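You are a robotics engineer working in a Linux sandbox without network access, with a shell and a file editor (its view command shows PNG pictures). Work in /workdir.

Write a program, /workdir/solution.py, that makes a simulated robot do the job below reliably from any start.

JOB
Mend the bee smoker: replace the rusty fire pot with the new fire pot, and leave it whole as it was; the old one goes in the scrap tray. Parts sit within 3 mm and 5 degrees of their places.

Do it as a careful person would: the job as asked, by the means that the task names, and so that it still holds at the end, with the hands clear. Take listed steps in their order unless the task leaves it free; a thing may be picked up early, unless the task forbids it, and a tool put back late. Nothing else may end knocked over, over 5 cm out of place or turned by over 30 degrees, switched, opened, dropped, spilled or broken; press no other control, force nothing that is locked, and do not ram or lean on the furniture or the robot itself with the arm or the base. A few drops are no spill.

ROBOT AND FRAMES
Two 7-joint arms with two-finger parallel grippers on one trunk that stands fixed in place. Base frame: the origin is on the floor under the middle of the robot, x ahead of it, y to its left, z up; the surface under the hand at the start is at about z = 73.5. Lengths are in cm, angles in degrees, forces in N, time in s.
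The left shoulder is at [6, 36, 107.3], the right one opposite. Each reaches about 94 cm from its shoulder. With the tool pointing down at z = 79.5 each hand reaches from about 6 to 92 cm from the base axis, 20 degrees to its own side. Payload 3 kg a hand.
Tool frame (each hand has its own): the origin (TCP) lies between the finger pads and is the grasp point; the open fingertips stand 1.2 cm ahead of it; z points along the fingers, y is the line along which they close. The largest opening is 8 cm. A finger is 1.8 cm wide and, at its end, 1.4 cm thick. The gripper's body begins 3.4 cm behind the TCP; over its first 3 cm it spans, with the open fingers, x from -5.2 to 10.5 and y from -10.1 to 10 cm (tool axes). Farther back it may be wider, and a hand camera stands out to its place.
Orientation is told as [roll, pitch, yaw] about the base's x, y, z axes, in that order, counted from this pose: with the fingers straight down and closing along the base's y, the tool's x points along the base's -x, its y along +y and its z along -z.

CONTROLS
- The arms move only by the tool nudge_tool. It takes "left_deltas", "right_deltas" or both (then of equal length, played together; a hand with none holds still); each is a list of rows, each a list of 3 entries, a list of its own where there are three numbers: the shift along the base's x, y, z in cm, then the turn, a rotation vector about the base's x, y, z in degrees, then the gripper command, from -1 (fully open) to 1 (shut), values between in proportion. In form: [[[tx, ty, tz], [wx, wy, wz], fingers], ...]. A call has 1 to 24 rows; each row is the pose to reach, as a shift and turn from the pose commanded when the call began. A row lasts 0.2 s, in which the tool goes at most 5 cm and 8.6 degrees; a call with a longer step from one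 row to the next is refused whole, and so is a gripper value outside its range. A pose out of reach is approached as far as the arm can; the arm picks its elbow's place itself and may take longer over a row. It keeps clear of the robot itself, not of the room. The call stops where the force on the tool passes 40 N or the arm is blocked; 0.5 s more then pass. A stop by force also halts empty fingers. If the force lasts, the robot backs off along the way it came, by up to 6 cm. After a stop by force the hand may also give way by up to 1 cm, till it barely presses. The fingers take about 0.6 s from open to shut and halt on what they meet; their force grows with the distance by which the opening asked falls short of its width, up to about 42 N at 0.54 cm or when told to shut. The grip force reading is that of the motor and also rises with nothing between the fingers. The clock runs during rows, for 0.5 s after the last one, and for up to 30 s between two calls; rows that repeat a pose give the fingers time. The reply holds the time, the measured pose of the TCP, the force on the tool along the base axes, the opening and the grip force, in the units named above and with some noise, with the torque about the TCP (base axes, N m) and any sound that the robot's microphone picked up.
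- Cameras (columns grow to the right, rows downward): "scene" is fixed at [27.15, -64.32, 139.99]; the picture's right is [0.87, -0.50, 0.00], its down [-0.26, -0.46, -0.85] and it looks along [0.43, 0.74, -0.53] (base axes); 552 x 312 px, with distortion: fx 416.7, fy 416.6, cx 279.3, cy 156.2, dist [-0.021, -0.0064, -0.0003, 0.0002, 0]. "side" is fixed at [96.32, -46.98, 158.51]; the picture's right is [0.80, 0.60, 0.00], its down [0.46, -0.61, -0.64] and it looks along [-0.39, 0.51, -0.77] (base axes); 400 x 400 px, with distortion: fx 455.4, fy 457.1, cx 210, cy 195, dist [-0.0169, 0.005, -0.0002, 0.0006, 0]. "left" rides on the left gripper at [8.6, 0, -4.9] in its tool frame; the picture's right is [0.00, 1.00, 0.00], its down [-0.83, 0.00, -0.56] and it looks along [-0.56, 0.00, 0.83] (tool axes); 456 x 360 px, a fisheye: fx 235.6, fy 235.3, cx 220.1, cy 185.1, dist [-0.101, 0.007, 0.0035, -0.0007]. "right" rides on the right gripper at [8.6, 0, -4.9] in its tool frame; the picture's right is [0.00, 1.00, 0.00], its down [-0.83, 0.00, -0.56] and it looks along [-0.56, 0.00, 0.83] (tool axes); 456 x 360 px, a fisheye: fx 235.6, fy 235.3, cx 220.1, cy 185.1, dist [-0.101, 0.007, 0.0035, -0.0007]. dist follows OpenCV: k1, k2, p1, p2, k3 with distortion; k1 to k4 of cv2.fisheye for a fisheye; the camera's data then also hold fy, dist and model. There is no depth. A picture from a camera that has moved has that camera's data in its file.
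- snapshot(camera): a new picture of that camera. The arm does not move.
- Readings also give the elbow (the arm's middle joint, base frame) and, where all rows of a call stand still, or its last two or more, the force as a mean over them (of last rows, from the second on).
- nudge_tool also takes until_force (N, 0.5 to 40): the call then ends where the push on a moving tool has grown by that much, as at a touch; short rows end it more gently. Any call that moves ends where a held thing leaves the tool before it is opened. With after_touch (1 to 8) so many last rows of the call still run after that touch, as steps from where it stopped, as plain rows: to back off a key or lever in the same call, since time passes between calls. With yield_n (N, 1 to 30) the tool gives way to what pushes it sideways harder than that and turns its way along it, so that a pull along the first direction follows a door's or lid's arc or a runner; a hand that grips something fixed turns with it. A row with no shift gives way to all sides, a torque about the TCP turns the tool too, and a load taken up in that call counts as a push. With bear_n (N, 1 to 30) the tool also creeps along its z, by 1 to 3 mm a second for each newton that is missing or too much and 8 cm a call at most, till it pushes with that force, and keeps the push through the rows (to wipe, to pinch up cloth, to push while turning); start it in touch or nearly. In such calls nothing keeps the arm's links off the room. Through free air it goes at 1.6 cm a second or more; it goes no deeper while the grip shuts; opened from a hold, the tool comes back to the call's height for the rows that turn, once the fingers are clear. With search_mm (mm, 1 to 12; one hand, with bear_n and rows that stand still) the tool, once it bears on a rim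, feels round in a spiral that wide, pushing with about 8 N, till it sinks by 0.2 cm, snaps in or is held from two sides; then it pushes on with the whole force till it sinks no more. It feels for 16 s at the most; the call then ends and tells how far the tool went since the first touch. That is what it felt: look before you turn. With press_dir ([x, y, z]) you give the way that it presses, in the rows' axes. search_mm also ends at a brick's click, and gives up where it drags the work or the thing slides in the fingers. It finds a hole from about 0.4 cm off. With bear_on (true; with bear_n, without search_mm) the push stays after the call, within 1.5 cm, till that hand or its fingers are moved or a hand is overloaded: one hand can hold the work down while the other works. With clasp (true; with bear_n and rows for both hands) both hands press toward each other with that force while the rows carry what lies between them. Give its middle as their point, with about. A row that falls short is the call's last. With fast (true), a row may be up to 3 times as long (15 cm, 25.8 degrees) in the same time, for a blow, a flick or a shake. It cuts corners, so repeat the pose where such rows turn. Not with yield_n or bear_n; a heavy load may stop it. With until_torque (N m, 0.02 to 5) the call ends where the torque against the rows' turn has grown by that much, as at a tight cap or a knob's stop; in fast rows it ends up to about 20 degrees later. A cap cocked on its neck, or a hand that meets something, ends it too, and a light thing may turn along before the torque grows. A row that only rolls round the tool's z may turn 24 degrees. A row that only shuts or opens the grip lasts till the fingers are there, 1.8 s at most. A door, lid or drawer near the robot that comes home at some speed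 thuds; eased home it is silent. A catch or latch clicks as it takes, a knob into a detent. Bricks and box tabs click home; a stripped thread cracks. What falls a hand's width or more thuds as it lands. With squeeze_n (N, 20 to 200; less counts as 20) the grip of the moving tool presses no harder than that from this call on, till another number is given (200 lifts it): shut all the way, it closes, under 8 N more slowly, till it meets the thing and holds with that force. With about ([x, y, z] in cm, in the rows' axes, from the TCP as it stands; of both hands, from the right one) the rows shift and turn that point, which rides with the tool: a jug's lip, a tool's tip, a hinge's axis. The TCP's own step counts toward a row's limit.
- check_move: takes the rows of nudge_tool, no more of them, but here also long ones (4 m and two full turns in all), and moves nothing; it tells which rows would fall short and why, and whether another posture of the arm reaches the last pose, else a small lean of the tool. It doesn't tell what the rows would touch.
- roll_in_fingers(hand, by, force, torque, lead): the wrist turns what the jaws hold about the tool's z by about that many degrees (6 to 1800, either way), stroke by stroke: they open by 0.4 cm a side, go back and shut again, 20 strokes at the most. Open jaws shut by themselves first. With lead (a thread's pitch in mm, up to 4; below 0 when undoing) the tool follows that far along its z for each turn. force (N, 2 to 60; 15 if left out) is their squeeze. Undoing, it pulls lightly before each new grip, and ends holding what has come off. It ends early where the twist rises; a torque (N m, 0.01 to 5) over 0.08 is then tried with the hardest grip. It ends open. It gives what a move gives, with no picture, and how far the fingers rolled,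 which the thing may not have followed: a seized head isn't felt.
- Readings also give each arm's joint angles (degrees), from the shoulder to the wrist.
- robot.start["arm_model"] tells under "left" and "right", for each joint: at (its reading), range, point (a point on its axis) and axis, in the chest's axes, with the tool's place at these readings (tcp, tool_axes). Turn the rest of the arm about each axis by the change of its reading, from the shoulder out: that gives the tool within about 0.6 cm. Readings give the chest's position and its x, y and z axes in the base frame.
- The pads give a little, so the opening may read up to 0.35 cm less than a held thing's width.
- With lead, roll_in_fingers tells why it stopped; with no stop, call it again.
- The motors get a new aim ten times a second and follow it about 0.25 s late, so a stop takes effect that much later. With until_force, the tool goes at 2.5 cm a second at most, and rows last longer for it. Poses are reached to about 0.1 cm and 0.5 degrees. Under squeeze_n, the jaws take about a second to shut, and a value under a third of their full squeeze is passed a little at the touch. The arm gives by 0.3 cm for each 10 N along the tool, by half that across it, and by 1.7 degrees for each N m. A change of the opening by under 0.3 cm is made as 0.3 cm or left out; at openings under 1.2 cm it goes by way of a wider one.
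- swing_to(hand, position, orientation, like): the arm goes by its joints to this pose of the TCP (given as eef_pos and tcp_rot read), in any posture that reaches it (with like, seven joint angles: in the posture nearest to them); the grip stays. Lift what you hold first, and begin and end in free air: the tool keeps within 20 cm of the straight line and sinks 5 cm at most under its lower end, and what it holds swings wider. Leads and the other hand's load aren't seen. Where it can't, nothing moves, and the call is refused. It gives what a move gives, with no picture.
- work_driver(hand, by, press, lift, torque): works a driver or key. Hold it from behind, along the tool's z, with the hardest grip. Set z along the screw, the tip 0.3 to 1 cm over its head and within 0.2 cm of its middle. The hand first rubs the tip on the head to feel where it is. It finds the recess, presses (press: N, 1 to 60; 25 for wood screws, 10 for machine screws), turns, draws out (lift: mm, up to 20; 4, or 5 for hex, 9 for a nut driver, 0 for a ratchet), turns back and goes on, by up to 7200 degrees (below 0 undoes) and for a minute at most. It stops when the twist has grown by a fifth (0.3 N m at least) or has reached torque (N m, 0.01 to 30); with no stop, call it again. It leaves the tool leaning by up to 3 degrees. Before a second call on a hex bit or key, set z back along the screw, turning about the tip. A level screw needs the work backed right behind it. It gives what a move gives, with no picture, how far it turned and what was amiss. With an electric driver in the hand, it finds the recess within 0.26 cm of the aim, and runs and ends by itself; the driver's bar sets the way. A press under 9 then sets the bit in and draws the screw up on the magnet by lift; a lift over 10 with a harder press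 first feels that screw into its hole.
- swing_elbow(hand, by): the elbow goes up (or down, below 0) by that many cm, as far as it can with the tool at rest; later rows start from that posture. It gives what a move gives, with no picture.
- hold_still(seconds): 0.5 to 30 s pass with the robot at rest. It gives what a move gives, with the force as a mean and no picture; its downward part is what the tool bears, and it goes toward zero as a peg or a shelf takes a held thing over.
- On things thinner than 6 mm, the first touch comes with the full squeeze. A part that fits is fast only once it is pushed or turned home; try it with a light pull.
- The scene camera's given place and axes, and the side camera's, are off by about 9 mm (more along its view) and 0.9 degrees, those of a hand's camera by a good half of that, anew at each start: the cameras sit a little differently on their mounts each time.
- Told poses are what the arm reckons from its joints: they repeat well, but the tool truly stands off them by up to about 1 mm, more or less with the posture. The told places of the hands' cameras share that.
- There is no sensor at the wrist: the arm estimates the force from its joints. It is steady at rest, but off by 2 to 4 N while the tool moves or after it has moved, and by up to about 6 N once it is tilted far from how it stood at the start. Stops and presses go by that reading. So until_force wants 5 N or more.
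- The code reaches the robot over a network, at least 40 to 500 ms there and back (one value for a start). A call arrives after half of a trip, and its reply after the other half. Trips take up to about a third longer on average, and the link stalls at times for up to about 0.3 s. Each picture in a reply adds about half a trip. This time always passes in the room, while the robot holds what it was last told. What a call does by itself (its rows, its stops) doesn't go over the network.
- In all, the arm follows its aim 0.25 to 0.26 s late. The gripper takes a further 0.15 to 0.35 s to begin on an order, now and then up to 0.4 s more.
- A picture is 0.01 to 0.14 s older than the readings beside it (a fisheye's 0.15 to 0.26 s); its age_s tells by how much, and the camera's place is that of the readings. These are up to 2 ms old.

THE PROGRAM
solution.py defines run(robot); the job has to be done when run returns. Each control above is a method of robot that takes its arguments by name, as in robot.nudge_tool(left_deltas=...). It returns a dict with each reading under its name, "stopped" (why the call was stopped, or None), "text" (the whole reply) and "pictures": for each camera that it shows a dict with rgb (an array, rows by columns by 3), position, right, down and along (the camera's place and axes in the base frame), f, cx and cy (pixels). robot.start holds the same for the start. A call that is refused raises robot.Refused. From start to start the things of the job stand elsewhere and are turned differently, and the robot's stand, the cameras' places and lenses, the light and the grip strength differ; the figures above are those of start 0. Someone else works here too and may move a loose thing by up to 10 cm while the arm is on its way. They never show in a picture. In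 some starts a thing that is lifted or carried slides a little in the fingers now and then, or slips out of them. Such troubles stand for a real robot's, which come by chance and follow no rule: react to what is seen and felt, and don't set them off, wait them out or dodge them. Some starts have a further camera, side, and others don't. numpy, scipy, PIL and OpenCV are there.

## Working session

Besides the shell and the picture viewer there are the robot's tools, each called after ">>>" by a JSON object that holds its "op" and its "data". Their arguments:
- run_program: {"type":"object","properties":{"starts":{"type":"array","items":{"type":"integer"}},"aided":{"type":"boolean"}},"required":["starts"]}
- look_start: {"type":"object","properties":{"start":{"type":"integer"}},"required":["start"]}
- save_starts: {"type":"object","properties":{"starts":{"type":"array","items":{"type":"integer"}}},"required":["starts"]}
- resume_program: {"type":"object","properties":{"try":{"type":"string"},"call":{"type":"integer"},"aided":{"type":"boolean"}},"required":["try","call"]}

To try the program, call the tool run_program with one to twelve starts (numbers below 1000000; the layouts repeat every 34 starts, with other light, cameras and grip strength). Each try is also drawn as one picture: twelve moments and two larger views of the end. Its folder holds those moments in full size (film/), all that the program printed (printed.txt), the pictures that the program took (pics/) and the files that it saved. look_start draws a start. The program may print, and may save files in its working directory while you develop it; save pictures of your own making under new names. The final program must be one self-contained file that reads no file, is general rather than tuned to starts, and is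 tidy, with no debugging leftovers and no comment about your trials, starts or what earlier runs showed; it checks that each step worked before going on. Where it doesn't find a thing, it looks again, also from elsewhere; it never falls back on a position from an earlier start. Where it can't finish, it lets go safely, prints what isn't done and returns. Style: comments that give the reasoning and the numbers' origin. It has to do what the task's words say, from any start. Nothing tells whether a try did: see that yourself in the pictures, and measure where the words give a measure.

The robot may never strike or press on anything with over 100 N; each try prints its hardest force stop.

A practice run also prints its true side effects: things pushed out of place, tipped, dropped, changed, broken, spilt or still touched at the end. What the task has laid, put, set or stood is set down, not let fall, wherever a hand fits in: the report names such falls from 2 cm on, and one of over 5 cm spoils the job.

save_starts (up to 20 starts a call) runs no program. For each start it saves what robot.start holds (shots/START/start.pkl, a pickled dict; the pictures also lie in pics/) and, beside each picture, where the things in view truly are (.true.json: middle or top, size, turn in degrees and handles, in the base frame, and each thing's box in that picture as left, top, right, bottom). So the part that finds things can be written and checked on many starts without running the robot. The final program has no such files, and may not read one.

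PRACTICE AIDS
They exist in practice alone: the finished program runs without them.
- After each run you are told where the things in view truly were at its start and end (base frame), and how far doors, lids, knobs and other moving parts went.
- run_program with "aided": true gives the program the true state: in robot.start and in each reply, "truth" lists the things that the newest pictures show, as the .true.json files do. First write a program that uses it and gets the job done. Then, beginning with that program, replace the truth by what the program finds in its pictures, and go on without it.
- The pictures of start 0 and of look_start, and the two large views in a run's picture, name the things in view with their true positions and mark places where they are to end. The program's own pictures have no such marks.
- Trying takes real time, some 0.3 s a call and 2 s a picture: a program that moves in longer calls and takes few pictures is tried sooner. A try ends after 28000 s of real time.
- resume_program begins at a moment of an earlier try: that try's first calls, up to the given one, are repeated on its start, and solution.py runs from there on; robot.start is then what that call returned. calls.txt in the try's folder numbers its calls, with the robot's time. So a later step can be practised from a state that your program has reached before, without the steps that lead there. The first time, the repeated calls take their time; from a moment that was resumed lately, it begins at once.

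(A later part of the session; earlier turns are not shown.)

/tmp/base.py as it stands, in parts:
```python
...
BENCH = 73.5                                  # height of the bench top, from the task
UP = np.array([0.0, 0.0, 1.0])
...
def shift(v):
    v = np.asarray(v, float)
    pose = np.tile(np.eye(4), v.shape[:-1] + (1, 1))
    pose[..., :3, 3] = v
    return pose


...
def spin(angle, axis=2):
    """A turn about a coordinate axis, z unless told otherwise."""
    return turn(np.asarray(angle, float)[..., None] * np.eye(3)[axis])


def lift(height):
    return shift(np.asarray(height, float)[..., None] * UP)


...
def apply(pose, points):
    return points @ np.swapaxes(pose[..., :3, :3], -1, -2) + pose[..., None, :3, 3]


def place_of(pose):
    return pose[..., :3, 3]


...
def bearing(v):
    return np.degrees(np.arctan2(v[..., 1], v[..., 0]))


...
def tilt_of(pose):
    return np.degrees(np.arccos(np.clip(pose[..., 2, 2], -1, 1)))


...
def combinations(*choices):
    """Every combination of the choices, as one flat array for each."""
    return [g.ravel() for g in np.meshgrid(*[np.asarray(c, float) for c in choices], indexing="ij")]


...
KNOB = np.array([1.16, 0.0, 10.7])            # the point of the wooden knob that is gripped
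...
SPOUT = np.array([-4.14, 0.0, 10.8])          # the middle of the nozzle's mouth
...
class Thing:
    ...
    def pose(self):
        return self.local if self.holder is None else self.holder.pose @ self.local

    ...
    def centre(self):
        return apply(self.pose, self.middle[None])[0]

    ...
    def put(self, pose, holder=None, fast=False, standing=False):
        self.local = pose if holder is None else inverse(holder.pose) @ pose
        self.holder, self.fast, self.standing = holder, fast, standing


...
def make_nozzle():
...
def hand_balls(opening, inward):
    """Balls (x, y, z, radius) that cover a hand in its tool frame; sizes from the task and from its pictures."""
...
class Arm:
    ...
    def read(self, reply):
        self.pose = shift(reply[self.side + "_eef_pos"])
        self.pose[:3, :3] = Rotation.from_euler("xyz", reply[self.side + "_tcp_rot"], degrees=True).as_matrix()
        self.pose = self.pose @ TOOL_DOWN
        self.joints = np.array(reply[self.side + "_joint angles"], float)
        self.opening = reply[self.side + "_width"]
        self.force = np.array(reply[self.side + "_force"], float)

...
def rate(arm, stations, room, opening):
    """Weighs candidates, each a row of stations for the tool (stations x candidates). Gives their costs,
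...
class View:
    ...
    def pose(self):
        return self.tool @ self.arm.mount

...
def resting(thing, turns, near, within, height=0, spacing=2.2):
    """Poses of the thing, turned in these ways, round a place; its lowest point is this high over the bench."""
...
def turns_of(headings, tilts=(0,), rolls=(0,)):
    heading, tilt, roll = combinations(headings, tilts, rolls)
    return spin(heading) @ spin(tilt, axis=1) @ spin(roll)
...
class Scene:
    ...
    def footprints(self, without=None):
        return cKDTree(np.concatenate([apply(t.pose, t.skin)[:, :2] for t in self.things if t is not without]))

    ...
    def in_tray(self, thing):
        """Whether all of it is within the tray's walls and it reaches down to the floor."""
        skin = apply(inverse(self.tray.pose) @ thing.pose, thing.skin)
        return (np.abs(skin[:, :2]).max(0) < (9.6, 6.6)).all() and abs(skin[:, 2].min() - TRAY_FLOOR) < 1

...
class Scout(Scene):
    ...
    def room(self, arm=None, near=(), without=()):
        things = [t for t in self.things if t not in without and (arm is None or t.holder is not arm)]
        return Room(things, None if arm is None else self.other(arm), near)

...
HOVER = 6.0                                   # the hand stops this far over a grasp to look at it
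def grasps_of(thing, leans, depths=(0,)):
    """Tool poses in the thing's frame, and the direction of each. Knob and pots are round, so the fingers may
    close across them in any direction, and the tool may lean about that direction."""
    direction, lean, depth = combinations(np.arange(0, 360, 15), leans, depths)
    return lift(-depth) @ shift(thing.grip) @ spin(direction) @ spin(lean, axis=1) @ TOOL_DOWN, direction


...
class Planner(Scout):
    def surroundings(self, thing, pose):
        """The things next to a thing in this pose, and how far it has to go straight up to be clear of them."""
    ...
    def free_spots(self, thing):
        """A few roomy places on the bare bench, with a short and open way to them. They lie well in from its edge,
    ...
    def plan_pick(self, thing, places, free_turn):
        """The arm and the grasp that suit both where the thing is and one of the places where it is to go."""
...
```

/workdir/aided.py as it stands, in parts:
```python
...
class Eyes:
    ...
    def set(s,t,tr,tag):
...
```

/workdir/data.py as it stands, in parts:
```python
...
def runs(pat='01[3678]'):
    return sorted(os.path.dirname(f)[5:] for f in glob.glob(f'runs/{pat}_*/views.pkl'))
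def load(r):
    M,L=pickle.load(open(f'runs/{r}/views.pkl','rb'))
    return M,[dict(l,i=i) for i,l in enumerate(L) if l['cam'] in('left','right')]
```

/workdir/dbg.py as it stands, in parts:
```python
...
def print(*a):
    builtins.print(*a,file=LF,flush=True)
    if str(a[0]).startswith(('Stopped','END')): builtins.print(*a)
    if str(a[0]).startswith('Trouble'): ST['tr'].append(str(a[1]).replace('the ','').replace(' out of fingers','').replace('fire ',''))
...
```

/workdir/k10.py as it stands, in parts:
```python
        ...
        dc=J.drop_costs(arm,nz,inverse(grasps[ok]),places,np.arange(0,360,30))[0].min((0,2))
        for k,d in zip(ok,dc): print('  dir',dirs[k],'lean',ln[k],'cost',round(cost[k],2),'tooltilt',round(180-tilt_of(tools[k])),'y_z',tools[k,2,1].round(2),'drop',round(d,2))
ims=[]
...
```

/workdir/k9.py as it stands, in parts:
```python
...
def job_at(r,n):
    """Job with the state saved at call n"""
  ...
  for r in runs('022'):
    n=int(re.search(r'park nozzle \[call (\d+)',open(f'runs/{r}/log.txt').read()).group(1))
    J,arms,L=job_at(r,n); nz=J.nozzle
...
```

```bash
cd /workdir && export OMP_NUM_THREADS=1 OPENBLAS_NUM_THREADS=1 && cat > k13.py <<'EOF'
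__name__='x'
exec(open('k9.py').read())
import re
rng=np.random.default_rng(int(sys.argv[1])); which=sys.argv[2]
res=[]
for r in runs('02[67]')[int(sys.argv[1])::2]:
    txt=open(f'runs/{r}/log.txt').read()
    m=re.search(r'scrap_old_pot  \[call (\d+)',txt)
    if not m: continue
    J,arms,L=job_at(r,int(m.group(1)))
    for a in J.arms:
        d=L[3]['arms'][a.side]; a.pose,a.joints,a.opening=d['pose'],d['joints'],d['opening']
    t={'nozzle':J.nozzle,'new':J.new_pot,'old':J.old_pot}[which]
    a,b=place_of(J.smoker.pose),place_of(t.pose) if which!='old' else place_of(J.tray.pose)
    for k in range(8):
        while True:
            c=a+rng.random()*(b-a)+np.append(rng.normal(size=2)*11,0)
            if which=='nozzle':
                T=turns_of([rng.random()*360],*(([111.5],[rng.choice([-95.7,95.7])]) if rng.random()<.85 else ([90],[rng.choice([-138.5,138.5])])))
            else: T=turns_of([rng.random()*360],[90])
            P=resting(t,T,c,1.6)
            if not len(P): continue
            P=P[0]; sk=apply(P,t.skin)
            if J.not_bench.query(sk[:,:2])[0].min()>2 and J.footprints(t).query(sk[:,:2])[0].min()>0.3 and not J.in_tray(type('o',(),dict(pose=P,skin=t.skin))): break
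        t.put(P); t0=time.time()
        arm,g=J.plan_pick(t,J.free_spots(t),True)
        gap=J.footprints(t).query(sk[:,:2])[0].min()
        res.append((r,k,arm is not None,gap,P))
        print(r,k,t.centre.round(),'head',round(bearing(P[:3,2])),'gap',round(gap,1),arm and arm.side,arm and round(180-tilt_of(g)),round(time.time()-t0,1),flush=True)
print('ok',np.mean([x[2] for x in res]),len(res))
pickle.dump(res,open(f'/tmp/mc_{which}_{sys.argv[1]}.pkl','wb'))
EOF
(timeout 550 python k13.py 0 nozzle > /tmp/mc0.txt 2>&1 &) ; sleep 3; timeout 550 python k13.py 1 new > /tmp/mc1.txt 2>&1; sleep 20; grep -c . /tmp/mc0.txt /tmp/mc1.txt; grep -E "None|ok" /tmp/mc0.txt; echo; grep -E "None|ok" /tmp/mc1.txt; tail -3 /tmp/mc0.txt
```

```text
/tmp/mc0.txt:89
/tmp/mc1.txt:97
026_start102 2 [72.  2. 76.] head 10 gap 2.5 None None 0.1
026_start102 7 [78. -7. 77.] head -49 gap 0.6 None None 0.1
026_start105 3 [76. -9. 77.] head -134 gap 1.0 None None 0.7
026_start105 5 [ 83. -29.  76.] head 99 gap 3.2 None None 0.1
026_start105 6 [ 59. -51.  76.] head 21 gap 12.4 None None 0.6
026_start107 0 [ 61. -15.  76.] head -8 gap 0.4 None None 0.4
026_start107 2 [ 56. -33.  76.] head 59 gap 6.2 None None 0.4
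026_start107 6 [59. -4. 76.] head -72 gap 3.0 None None 0.6
026_start107 7 [63. -4. 76.] head -53 gap 0.4 None None 0.4
026_start113 2 [74. 11. 77.] head -63 gap 3.3 None None 0.2
026_start113 7 [76. 11. 76.] head -9 gap 0.8 None None 0.1
026_start128 0 [ 67. -24.  76.] head -90 gap 2.0 None None 0.3
026_start128 1 [ 63. -20.  76.] head -53 gap 4.8 None None 0.3
026_start128 2 [ 65. -18.  76.] head -22 gap 5.1 None None 0.2
026_start128 5 [ 65. -20.  76.] head -57 gap 5.9 None None 0.2
026_start128 6 [ 70. -22.  76.] head -104 gap 2.8 None None 0.4
026_start128 7 [85. -2. 76.] head -23 gap 2.2 None None 0.1
027_start112 0 [87. 13. 76.] head -121 gap 8.2 None None 0.2
027_start112 1 [59. -2. 76.] head -31 gap 2.9 None None 0.4
027_start112 3 [94. 29. 76.] head -88 gap 6.5 None None 0.1
027_start112 5 [92.  4. 76.] head 27 gap 3.2 None None 0.0
027_start112 7 [92. 13. 76.] head -18 gap 4.1 None None 0.0
027_start115 0 [ 83. -33.  76.] head -176 gap 5.8 None None 0.7
027_start115 1 [67. -4. 76.] head -126 gap 1.4 None None 0.5
027_start115 4 [ 76. -31.  76.] head 142 gap 6.4 None None 0.2
027_start115 6 [ 87. -18.  76.] head 98 gap 1.3 None None 0.2
027_start117 0 [78. 18. 76.] head -82 gap 2.8 None None 0.4
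027_start117 2 [92. 31. 77.] head -3 gap 12.8 None None 0.0
027_start117 4 [ 89. -15.  76.] head -95 gap 5.4 None None 0.2
027_start117 6 [81. 15. 76.] head -9 gap 2.4 None None 0.0
027_start117 7 [85. 29. 76.] head -3 gap 9.6 None None 0.0
027_start119 0 [45. -4. 76.] head -47 gap 4.5 None None 0.5
027_start119 1 [59.  2. 76.] head -63 gap 0.9 None None 0.3
027_start119 2 [50. -4. 77.] head -69 gap 3.9 None None 0.5
027_start119 3 [48. -4. 76.] head -84 gap 4.6 None None 1.0
027_start119 5 [ 59. -18.  76.] head 65 gap 0.4 None None 0.4
027_start119 6 [54. -4. 76.] head -28 gap 1.7 None None 0.5
ok 0.5795454545454546 88

026_start103 1 [ 74. -26.  76.] head -166 gap 2.9 None None 0.8
026_start103 2 [ 70. -29.  76.] head 163 gap 1.7 None None 1.0
026_start103 4 [ 92. -24.  76.] head 14 gap 7.6 None None 0.0
026_start129 5 [83. -7. 76.] head 48 gap 1.4 None None 0.3
027_start108 0 [89.  9. 76.] head 71 gap 1.1 None None 0.2
027_start108 1 [ 92. -11.  76.] head -67 gap 2.2 None None 0.2
027_start108 2 [87.  0. 76.] head -104 gap 4.8 None None 0.3
027_start114 2 [ 85. -13.  76.] head 47 gap 0.8 None None 0.1
027_start114 4 [59.  0. 76.] head -35 gap 0.4 None None 2.1
027_start114 6 [ 54. -22.  76.] head 25 gap 1.8 None None 1.1
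027_start116 7 [ 96. -29.  76.] head 1 gap 3.9 None None 0.0
027_start118 0 [63. -7. 76.] head -151 gap 1.7 None None 3.7
027_start120 5 [ 50. -13.  76.] head -49 gap 0.8 None None 3.2
027_start120 6 [ 72. -18.  76.] head -136 gap 1.0 None None 0.6
ok 0.8541666666666666 96
027_start119 6 [54. -4. 76.] head -28 gap 1.7 None None 0.5
027_start119 7 [50.  9. 76.] head 63 gap 3.0 right 75 1.6
ok 0.5795454545454546 88
```

```bash
cd /workdir && export OMP_NUM_THREADS=1 OPENBLAS_NUM_THREADS=1 && cat > k14.py <<'EOF'
__name__='x'
exec(open('k9.py').read())
import re
def cases(which,k,only_failed=True):
    res=pickle.load(open(f'/tmp/mc_{which}_{k}.pkl','rb')); last=None
    for r,i,ok,gap,P in res:
        if ok and only_failed: continue
        if r!=last:
            J,arms,L=job_at(r,int(re.search(r'scrap_old_pot  \[call (\d+)',open(f'runs/{r}/log.txt').read()).group(1))); last=r
            for a in J.arms:
                d=L[3]['arms'][a.side]; a.pose,a.joints,a.opening=d['pose'],d['joints'],d['opening']
        t={'nozzle':J.nozzle,'new':J.new_pot,'old':J.old_pot}[which]; t.put(P)
        yield r,i,gap,J,t
if len(sys.argv)>1 and sys.argv[1]=='any':
  for which,k in (('nozzle',0),('new',1)):
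    n=[0,0]
    for r,i,gap,J,t in cases(which,k):
        leans=[s*l for l in range(30,166,15) for s in(-1,1)]
        grasps=grasps_of(t,leans,[0] if which=='nozzle' else [0,3,6.5,10,13])[0]@lift(-0.25)
        beside,clear=J.surroundings(t,t.pose); cnt=[]
        for arm in J.arms:
            tools=t.pose@grasps
            cost=rate(arm,np.stack([lift(max(clear,HOVER))@tools,tools]),J.room(None,[t,*beside]),t.opening)[0]
            cnt.append(int((np.isfinite(cost)&(abs(tools[:,2,1])<.4)).sum()))
        print(r,i,t.centre.round(),round(bearing(t.pose[:3,2])),'gap',round(gap,1),cnt,[b.name for b in beside]); n[max(cnt)>0]+=1
    print(n)
EOF
python k14.py any
```

```text
026_start102 2 [72.  2. 76.] 10 gap 2.5 [0, 0] ['scrap tray']
026_start102 7 [78. -7. 77.] -49 gap 0.6 [0, 0] ['smoker', 'leaflet', 'rusty fire pot']
026_start105 3 [76. -9. 77.] -134 gap 1.0 [0, 0] ['smoker', 'scrap tray', 'rusty fire pot']
026_start105 5 [ 83. -29.  76.] 99 gap 3.2 [0, 0] ['smoker', 'leaflet', 'rusty fire pot', 'new fire pot']
026_start105 6 [ 59. -51.  76.] 21 gap 12.4 [0, 2] []
026_start107 0 [ 61. -15.  76.] -8 gap 0.4 [0, 0] ['smoker', 'rusty fire pot']
026_start107 2 [ 56. -33.  76.] 59 gap 6.2 [0, 0] ['smoker']
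026_start107 6 [59. -4. 76.] -72 gap 3.0 [0, 1] ['smoker', 'scrap tray']
026_start107 7 [63. -4. 76.] -53 gap 0.4 [0, 0] ['smoker', 'scrap tray', 'rusty fire pot']
026_start113 2 [74. 11. 77.] -63 gap 3.3 [0, 0] ['smoker', 'scrap tray', 'rusty fire pot']
026_start113 7 [76. 11. 76.] -9 gap 0.8 [0, 0] ['smoker', 'scrap tray', 'rusty fire pot']
026_start128 0 [ 67. -24.  76.] -90 gap 2.0 [0, 0] ['smoker', 'new fire pot']
026_start128 1 [ 63. -20.  76.] -53 gap 4.8 [0, 0] ['new fire pot']
026_start128 2 [ 65. -18.  76.] -22 gap 5.1 [0, 0] ['smoker', 'rusty fire pot']
026_start128 5 [ 65. -20.  76.] -57 gap 5.9 [0, 0] ['smoker', 'new fire pot']
026_start128 6 [ 70. -22.  76.] -104 gap 2.8 [0, 0] ['smoker', 'rusty fire pot', 'new fire pot']
026_start128 7 [85. -2. 76.] -23 gap 2.2 [0, 0] ['smoker', 'leaflet', 'rusty fire pot']
027_start112 0 [87. 13. 76.] -121 gap 8.2 [0, 0] []
027_start112 1 [59. -2. 76.] -31 gap 2.9 [0, 0] ['smoker', 'scrap tray', 'rusty fire pot']
027_start112 3 [94. 29. 76.] -88 gap 6.5 [0, 0] ['leaflet']
027_start112 5 [92.  4. 76.] 27 gap 3.2 [0, 0] ['leaflet']
027_start112 7 [92. 13. 76.] -18 gap 4.1 [0, 0] ['leaflet']
027_start115 0 [ 83. -33.  76.] -176 gap 5.8 [0, 2] ['leaflet']
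027_start115 1 [67. -4. 76.] -126 gap 1.4 [0, 0] ['smoker', 'scrap tray']
027_start115 4 [ 76. -31.  76.] 142 gap 6.4 [0, 0] ['smoker']
027_start115 6 [ 87. -18.  76.] 98 gap 1.3 [0, 0] ['smoker', 'leaflet', 'rusty fire pot']
027_start117 0 [78. 18. 76.] -82 gap 2.8 [1, 0] ['scrap tray']
027_start117 2 [92. 31. 77.] -3 gap 12.8 [0, 0] []
027_start117 4 [ 89. -15.  76.] -95 gap 5.4 [0, 0] ['leaflet']
027_start117 6 [81. 15. 76.] -9 gap 2.4 [0, 0] ['scrap tray']
027_start117 7 [85. 29. 76.] -3 gap 9.6 [0, 0] []
027_start119 0 [45. -4. 76.] -47 gap 4.5 [0, 0] ['new fire pot']
027_start119 1 [59.  2. 76.] -63 gap 0.9 [0, 0] ['smoker', 'scrap tray', 'rusty fire pot']
027_start119 2 [50. -4. 77.] -69 gap 3.9 [0, 0] ['smoker', 'new fire pot']
027_start119 3 [48. -4. 76.] -84 gap 4.6 [1, 0] ['new fire pot']
027_start119 5 [ 59. -18.  76.] 65 gap 0.4 [0, 0] ['smoker', 'new fire pot']
027_start119 6 [54. -4. 76.] -28 gap 1.7 [0, 0] ['smoker', 'rusty fire pot', 'new fire pot']
[32, 5]
026_start103 1 [ 74. -26.  76.] -166 gap 2.9 [0, 0] ['smoker', 'rusty fire pot']
026_start103 2 [ 70. -29.  76.] 163 gap 1.7 [0, 22] ['smoker']
026_start103 4 [ 92. -24.  76.] 14 gap 7.6 [0, 4] []
026_start129 5 [83. -7. 76.] 48 gap 1.4 [0, 17] ['leaflet']
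027_start108 0 [89.  9. 76.] 71 gap 1.1 [0, 0] ['leaflet', 'scrap tray']
027_start108 1 [ 92. -11.  76.] -67 gap 2.2 [0, 0] ['leaflet']
027_start108 2 [87.  0. 76.] -104 gap 4.8 [0, 0] ['leaflet', 'scrap tray']
027_start114 2 [ 85. -13.  76.] 47 gap 0.8 [0, 8] ['leaflet']
027_start114 4 [59.  0. 76.] -35 gap 0.4 [25, 26] ['smoker', 'scrap tray', 'nozzle', 'rusty fire pot']
027_start114 6 [ 54. -22.  76.] 25 gap 1.8 [32, 27] ['smoker', 'nozzle']
027_start116 7 [ 96. -29.  76.] 1 gap 3.9 [0, 6] ['leaflet']
027_start118 0 [63. -7. 76.] -151 gap 1.7 [8, 8] ['smoker', 'nozzle', 'rusty fire pot']
027_start120 5 [ 50. -13.  76.] -49 gap 0.8 [22, 21] ['smoker', 'nozzle', 'rusty fire pot']
027_start120 6 [ 72. -18.  76.] -136 gap 1.0 [0, 9] ['smoker', 'leaflet', 'rusty fire pot']
[4, 10]
```

```bash
cd /workdir && export OMP_NUM_THREADS=1 OPENBLAS_NUM_THREADS=1 && cat > k15.py <<'EOF'
__name__='x'
exec(open('k9.py').read())
nz=make_nozzle()
for tilt,roll in ((111.5,95.7),(90,138.5)):
  P=resting(nz,turns_of([0],[tilt],[roll]),np.array([61,0,0.]),1.6)[0]; nz.put(P)
  print('knob',apply(P,KNOB[None])-BENCH*UP,'spout',apply(P,SPOUT[None])-BENCH*UP,'origin',place_of(P)-BENCH*UP)
  tree=cKDTree(apply(P,nz.skin))
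  for op in (3.8,3.2):
   for depth in (0,-0.6):
    print('opening',op,'depth',depth)
    leans=list(range(-150,151,15))
    g,d=grasps_of(nz,leans,[depth]); g=g@lift(-0.25); T=P@g; ln=np.tile(leans,24)
    hb=hand_balls(op,1); C=apply(T,hb[:,:3]); gap=(tree.query(C)[0]-hb[:,3]); ob=(C[...,2]-hb[:,3]-BENCH)
    for k in range(len(T)):
        if abs(T[k,2,1])<0.3 and ob[k].min()>-0.2 and gap[k].min()>-0.6:
            print('  dir',d[k],'lean',ln[k],'tooltilt',round(180-tilt_of(T[k])),'yz',T[k,2,1].round(2),'camup',(T[k,2,0]>0),'gap',gap[k].min().round(2),hb[gap[k].argmin()].round(1),'bench',ob[k].min().round(2)) if depth==0 and op==3.8 else 0
    print('  feasible',((abs(T[:,2,1])<0.4)&(ob.min(1)>-0.2)&(gap.min(1)>-0.1)).sum())
EOF
python k15.py
```

```text
knob [[65.23  1.56  1.39]] spout [[65.13 -3.71  0.86]] origin [55.23  0.41  5.2 ]
opening 3.8 depth 0
  dir 75.0 lean 90 tooltilt 23 yz 0.15 camup False gap 0.59 [ 0.  -2.6  0.3  0.9] bench 0.05
  dir 75.0 lean 105 tooltilt 11 yz 0.15 camup False gap 0.38 [-4.1  1.  -6.1  1.4] bench 0.05
  dir 90.0 lean 90 tooltilt 22 yz -0.09 camup False gap 0.47 [0.  2.6 0.3 0.9] bench 0.2
  dir 90.0 lean 105 tooltilt 8 yz -0.09 camup False gap 0.11 [-4.1  1.  -6.1  1.4] bench 0.2
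  dir 255.0 lean -90 tooltilt 23 yz -0.15 camup True gap 0.29 [ 9.1  0.  -5.9  2.2] bench 0.05
  dir 255.0 lean -75 tooltilt 38 yz -0.15 camup True gap 0.6 [0.  2.6 0.3 0.9] bench 0.06
  dir 255.0 lean -60 tooltilt 52 yz -0.15 camup True gap 0.6 [0.  2.6 0.3 0.9] bench 0.07
  dir 270.0 lean -90 tooltilt 22 yz 0.09 camup True gap -0.0 [ 9.1  0.  -5.9  2.2] bench 0.2
  dir 270.0 lean -75 tooltilt 37 yz 0.09 camup True gap 0.45 [ 0.  -2.6  0.3  0.9] bench 0.21
  dir 270.0 lean -60 tooltilt 52 yz 0.09 camup True gap 0.44 [ 0.  -2.6  0.3  0.9] bench 0.22
  feasible 10
opening 3.8 depth -0.6
  feasible 10
opening 3.2 depth 0
  feasible 10
opening 3.2 depth -0.6
  feasible 10
knob [[65.5   1.04  4.94]] spout [[65.6  -2.47  0.97]] origin [54.8   0.27  4.07]
opening 3.8 depth 0
  dir 30.0 lean 45 tooltilt 46 yz 0.2 camup False gap 0.61 [0.  2.6 0.3 0.9] bench 0.7
  dir 30.0 lean 60 tooltilt 32 yz 0.2 camup False gap 0.6 [0.  2.6 0.3 0.9] bench 3.48
  dir 30.0 lean 75 tooltilt 19 yz 0.2 camup False gap 0.6 [0.  2.6 0.3 0.9] bench 3.48
  dir 30.0 lean 90 tooltilt 11 yz 0.2 camup True gap 0.6 [0.  2.6 0.3 0.9] bench 3.47
  dir 30.0 lean 105 tooltilt 19 yz 0.2 camup True gap 0.6 [0.  2.6 0.3 0.9] bench 3.48
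  dir 45.0 lean 45 tooltilt 45 yz -0.06 camup False gap 0.6 [0.  2.6 0.3 0.9] bench 0.66
  dir 45.0 lean 60 tooltilt 30 yz -0.06 camup False gap 0.59 [0.  2.6 0.3 0.9] bench 3.52
  dir 45.0 lean 75 tooltilt 15 yz -0.06 camup False gap 0.59 [0.  2.6 0.3 0.9] bench 3.83
  dir 45.0 lean 90 tooltilt 3 yz -0.06 camup True gap 0.59 [0.  2.6 0.3 0.9] bench 3.83
  dir 45.0 lean 105 tooltilt 15 yz -0.06 camup True gap 0.59 [0.  2.6 0.3 0.9] bench 3.83
  dir 210.0 lean -90 tooltilt 11 yz -0.2 camup False gap 0.6 [ 0.  -2.6  0.3  0.9] bench 3.47
  dir 210.0 lean -75 tooltilt 19 yz -0.2 camup True gap 0.6 [ 0.  -2.6  0.3  0.9] bench 3.48
  dir 210.0 lean -60 tooltilt 32 yz -0.2 camup True gap 0.6 [ 0.  -2.6  0.3  0.9] bench 3.48
  dir 210.0 lean -45 tooltilt 46 yz -0.2 camup True gap 0.61 [ 0.  -2.6  0.3  0.9] bench 3.49
  dir 210.0 lean -30 tooltilt 61 yz -0.2 camup True gap 0.61 [ 0.  -2.6  0.3  0.9] bench 2.97
  dir 210.0 lean -15 tooltilt 75 yz -0.2 camup True gap 0.59 [ 0.   2.7 -0.9  1. ] bench 1.07
  dir 225.0 lean -90 tooltilt 4 yz 0.06 camup False gap 0.59 [ 0.  -2.6  0.3  0.9] bench 3.83
  dir 225.0 lean -75 tooltilt 15 yz 0.06 camup True gap 0.59 [ 0.  -2.6  0.3  0.9] bench 3.83
  dir 225.0 lean -60 tooltilt 30 yz 0.06 camup True gap 0.59 [ 0.  -2.6  0.3  0.9] bench 3.84
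  dir 225.0 lean -45 tooltilt 45 yz 0.06 camup True gap 0.6 [ 0.  -2.6  0.3  0.9] bench 3.85
  dir 225.0 lean -30 tooltilt 60 yz 0.06 camup True gap 0.6 [ 0.  -2.6  0.3  0.9] bench 3.11
  dir 225.0 lean -15 tooltilt 75 yz 0.06 camup True gap 0.59 [ 0.  -2.7 -0.9  1. ] bench 1.17
  feasible 33
opening 3.8 depth -0.6
  feasible 33
opening 3.2 depth 0
  feasible 33
opening 3.2 depth -0.6
  feasible 33
```

```bash
cd /workdir && export OMP_NUM_THREADS=1 OPENBLAS_NUM_THREADS=1 && cat > k16.py <<'EOF'
exec(open('k14.py').read())
def rim_grasps(t,pose):
    # round the rim, closing radially, tool along the axis and leaning about the closing direction
    a,lean=combinations(np.arange(0,360,15),[-60,-45,-30,-15,0,15,30,45,60])
    return spin(a)@shift([0,4.0,0.3])@spin(lean,axis=1), a, lean
n=[0,0]
for r,i,gap,J,t in cases('nozzle',0):
    grasps,a,lean=rim_grasps(t,t.pose); grasps=np.concatenate([grasps,grasps@spin(180)])
    beside,clear=J.surroundings(t,t.pose); cnt=[]
    for arm in J.arms:
        tools=t.pose@grasps
        cost=rate(arm,np.stack([lift(max(clear,HOVER))@tools,tools]),J.room(None,beside,[t]),3.0)[0]
        cnt.append((int((np.isfinite(cost)&(abs(tools[:,2,1])<.3)).sum()),int(np.isfinite(cost).sum())))
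    print(r,i,t.centre.round(),round(bearing(t.pose[:3,2])),'gap',round(gap,1),cnt,[b.name for b in beside]); n[max(c[0] for c in cnt)>0]+=1
print(n)
EOF
python k16.py
```

```text
026_start102 2 [72.  2. 76.] 10 gap 2.5 [(34, 119), (27, 91)] ['scrap tray']
026_start102 7 [78. -7. 77.] -49 gap 0.6 [(3, 15), (11, 27)] ['smoker', 'leaflet', 'rusty fire pot']
026_start105 3 [76. -9. 77.] -134 gap 1.0 [(0, 2), (0, 0)] ['smoker', 'scrap tray', 'rusty fire pot']
026_start105 5 [ 83. -29.  76.] 99 gap 3.2 [(0, 0), (0, 1)] ['smoker', 'leaflet', 'rusty fire pot', 'new fire pot']
026_start105 6 [ 59. -51.  76.] 21 gap 12.4 [(0, 0), (18, 88)] []
026_start107 0 [ 61. -15.  76.] -8 gap 0.4 [(34, 137), (24, 99)] ['smoker', 'rusty fire pot']
026_start107 2 [ 56. -33.  76.] 59 gap 6.2 [(0, 0), (35, 117)] ['smoker']
026_start107 6 [59. -4. 76.] -72 gap 3.0 [(14, 77), (25, 125)] ['smoker', 'scrap tray']
026_start107 7 [63. -4. 76.] -53 gap 0.4 [(14, 67), (28, 126)] ['smoker', 'scrap tray', 'rusty fire pot']
026_start113 2 [74. 11. 77.] -63 gap 3.3 [(12, 30), (0, 3)] ['smoker', 'scrap tray', 'rusty fire pot']
026_start113 7 [76. 11. 76.] -9 gap 0.8 [(11, 40), (16, 51)] ['smoker', 'scrap tray', 'rusty fire pot']
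026_start128 0 [ 67. -24.  76.] -90 gap 2.0 [(10, 60), (11, 78)] ['smoker', 'new fire pot']
026_start128 1 [ 63. -20.  76.] -53 gap 4.8 [(18, 84), (27, 126)] ['new fire pot']
026_start128 2 [ 65. -18.  76.] -22 gap 5.1 [(27, 102), (28, 102)] ['smoker', 'rusty fire pot']
026_start128 5 [ 65. -20.  76.] -57 gap 5.9 [(15, 82), (26, 127)] ['smoker', 'new fire pot']
026_start128 6 [ 70. -22.  76.] -104 gap 2.8 [(2, 25), (1, 28)] ['smoker', 'rusty fire pot', 'new fire pot']
026_start128 7 [85. -2. 76.] -23 gap 2.2 [(17, 87), (16, 88)] ['smoker', 'leaflet', 'rusty fire pot']
027_start112 0 [87. 13. 76.] -121 gap 8.2 [(0, 9), (0, 0)] []
027_start112 1 [59. -2. 76.] -31 gap 2.9 [(18, 72), (29, 132)] ['smoker', 'scrap tray', 'rusty fire pot']
027_start112 3 [94. 29. 76.] -88 gap 6.5 [(0, 12), (0, 0)] ['leaflet']
027_start112 5 [92.  4. 76.] 27 gap 3.2 [(0, 1), (0, 0)] ['leaflet']
027_start112 7 [92. 13. 76.] -18 gap 4.1 [(10, 54), (0, 0)] ['leaflet']
027_start115 0 [ 83. -33.  76.] -176 gap 5.8 [(0, 0), (0, 0)] ['leaflet']
027_start115 1 [67. -4. 76.] -126 gap 1.4 [(23, 64), (8, 19)] ['smoker', 'scrap tray']
027_start115 4 [ 76. -31.  76.] 142 gap 6.4 [(0, 0), (8, 31)] ['smoker']
027_start115 6 [ 87. -18.  76.] 98 gap 1.3 [(0, 0), (4, 26)] ['smoker', 'leaflet', 'rusty fire pot']
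027_start117 0 [78. 18. 76.] -82 gap 2.8 [(35, 123), (0, 0)] ['scrap tray']
027_start117 2 [92. 31. 77.] -3 gap 12.8 [(12, 36), (0, 0)] []
027_start117 4 [ 89. -15.  76.] -95 gap 5.4 [(0, 0), (0, 0)] ['leaflet']
027_start117 6 [81. 15. 76.] -9 gap 2.4 [(21, 65), (10, 29)] ['scrap tray']
027_start117 7 [85. 29. 76.] -3 gap 9.6 [(20, 85), (0, 0)] []
027_start119 0 [45. -4. 76.] -47 gap 4.5 [(14, 66), (24, 133)] ['new fire pot']
027_start119 1 [59.  2. 76.] -63 gap 0.9 [(10, 54), (19, 86)] ['smoker', 'scrap tray', 'rusty fire pot']
027_start119 2 [50. -4. 77.] -69 gap 3.9 [(6, 21), (14, 45)] ['smoker', 'new fire pot']
027_start119 3 [48. -4. 76.] -84 gap 4.6 [(20, 87), (23, 151)] ['new fire pot']
027_start119 5 [ 59. -18.  76.] 65 gap 0.4 [(0, 6), (12, 59)] ['smoker', 'new fire pot']
027_start119 6 [54. -4. 76.] -28 gap 1.7 [(17, 71), (29, 129)] ['smoker', 'rusty fire pot', 'new fire pot']
[7, 30]
```

```bash
cd /workdir && export OMP_NUM_THREADS=1 OPENBLAS_NUM_THREADS=1 && cat > k17.py <<'EOF'
exec(open('k14.py').read())
done=set()
for r,i,gap,J,t in cases('nozzle',0):
    if r in done: continue
    done.add(r)
    spots=J.free_spots(t)
    for sp in spots[:2]:
        out=[]
        for h in (180,135,-135,112,-112,90,-90,60,-60):
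            P=resting(t,turns_of([h],[111.5],[95.7]),place_of(sp),1.6)[0]; t.put(P)
            a,g=J.plan_pick(t,spots[:2],True); out.append(f"{h}:{a.side[0] if a else '-'}")
        print(r,sp[:2,3],round(J.footprints(t).query(sp[:2,3])[0]),out,flush=True)
EOF
timeout 570 python k17.py
```

```text
026_start102 [60. -3.] 13 ['180:r', '135:l', '-135:-', '112:l', '-112:-', '90:-', '-90:-', '60:l', '-60:-']
026_start102 [51. -3.] 16 ['180:l', '135:l', '-135:r', '112:l', '-112:r', '90:l', '-90:r', '60:l', '-60:r']
026_start105 [ 54. -18.] 13 ['180:l', '135:l', '-135:r', '112:l', '-112:r', '90:l', '-90:r', '60:r', '-60:-']
026_start105 [81. -3.] 9 ['180:-', '135:-', '-135:-', '112:l', '-112:-', '90:l', '-90:-', '60:-', '-60:-']
026_start107 [54. -9.] 14 ['180:l', '135:l', '-135:r', '112:l', '-112:r', '90:l', '-90:r', '60:l', '-60:-']
026_start107 [ 54. -18.] 12 ['180:l', '135:l', '-135:r', '112:l', '-112:r', '90:l', '-90:-', '60:l', '-60:-']
026_start113 [60. 18.] 16 ['180:r', '135:l', '-135:r', '112:l', '-112:r', '90:l', '-90:r', '60:l', '-60:-']
026_start113 [54.  9.] 13 ['180:r', '135:l', '-135:-', '112:l', '-112:-', '90:l', '-90:-', '60:l', '-60:-']
026_start128 [ 57. -18.] 13 ['180:r', '135:l', '-135:-', '112:l', '-112:-', '90:l', '-90:-', '60:l', '-60:r']
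026_start128 [ 66. -18.] 11 ['180:r', '135:l', '-135:-', '112:r', '-112:-', '90:l', '-90:r', '60:l', '-60:-']
027_start112 [87. 12.] 15 ['180:-', '135:-', '-135:-', '112:l', '-112:-', '90:l', '-90:-', '60:-', '-60:-']
027_start112 [87.  3.] 12 ['180:-', '135:-', '-135:-', '112:-', '-112:-', '90:-', '-90:-', '60:-', '-60:-']
027_start115 [ 75. -33.] 14 ['180:r', '135:-', '-135:r', '112:-', '-112:r', '90:-', '-90:r', '60:-', '-60:r']
027_start115 [54. -6.] 15 ['180:l', '135:l', '-135:r', '112:l', '-112:-', '90:l', '-90:-', '60:l', '-60:l']
027_start117 [84.  9.] 15 ['180:-', '135:-', '-135:-', '112:l', '-112:-', '90:l', '-90:-', '60:-', '-60:-']
027_start117 [87.  0.] 12 ['180:-', '135:-', '-135:-', '112:l', '-112:-', '90:-', '-90:-', '60:-', '-60:-']
027_start119 [51.  0.] 12 ['180:l', '135:l', '-135:-', '112:l', '-112:-', '90:l', '-90:-', '60:r', '-60:-']
027_start119 [42.  0.] 16 ['180:l', '135:l', '-135:r', '112:l', '-112:r', '90:l', '-90:l', '60:l', '-60:-']
```

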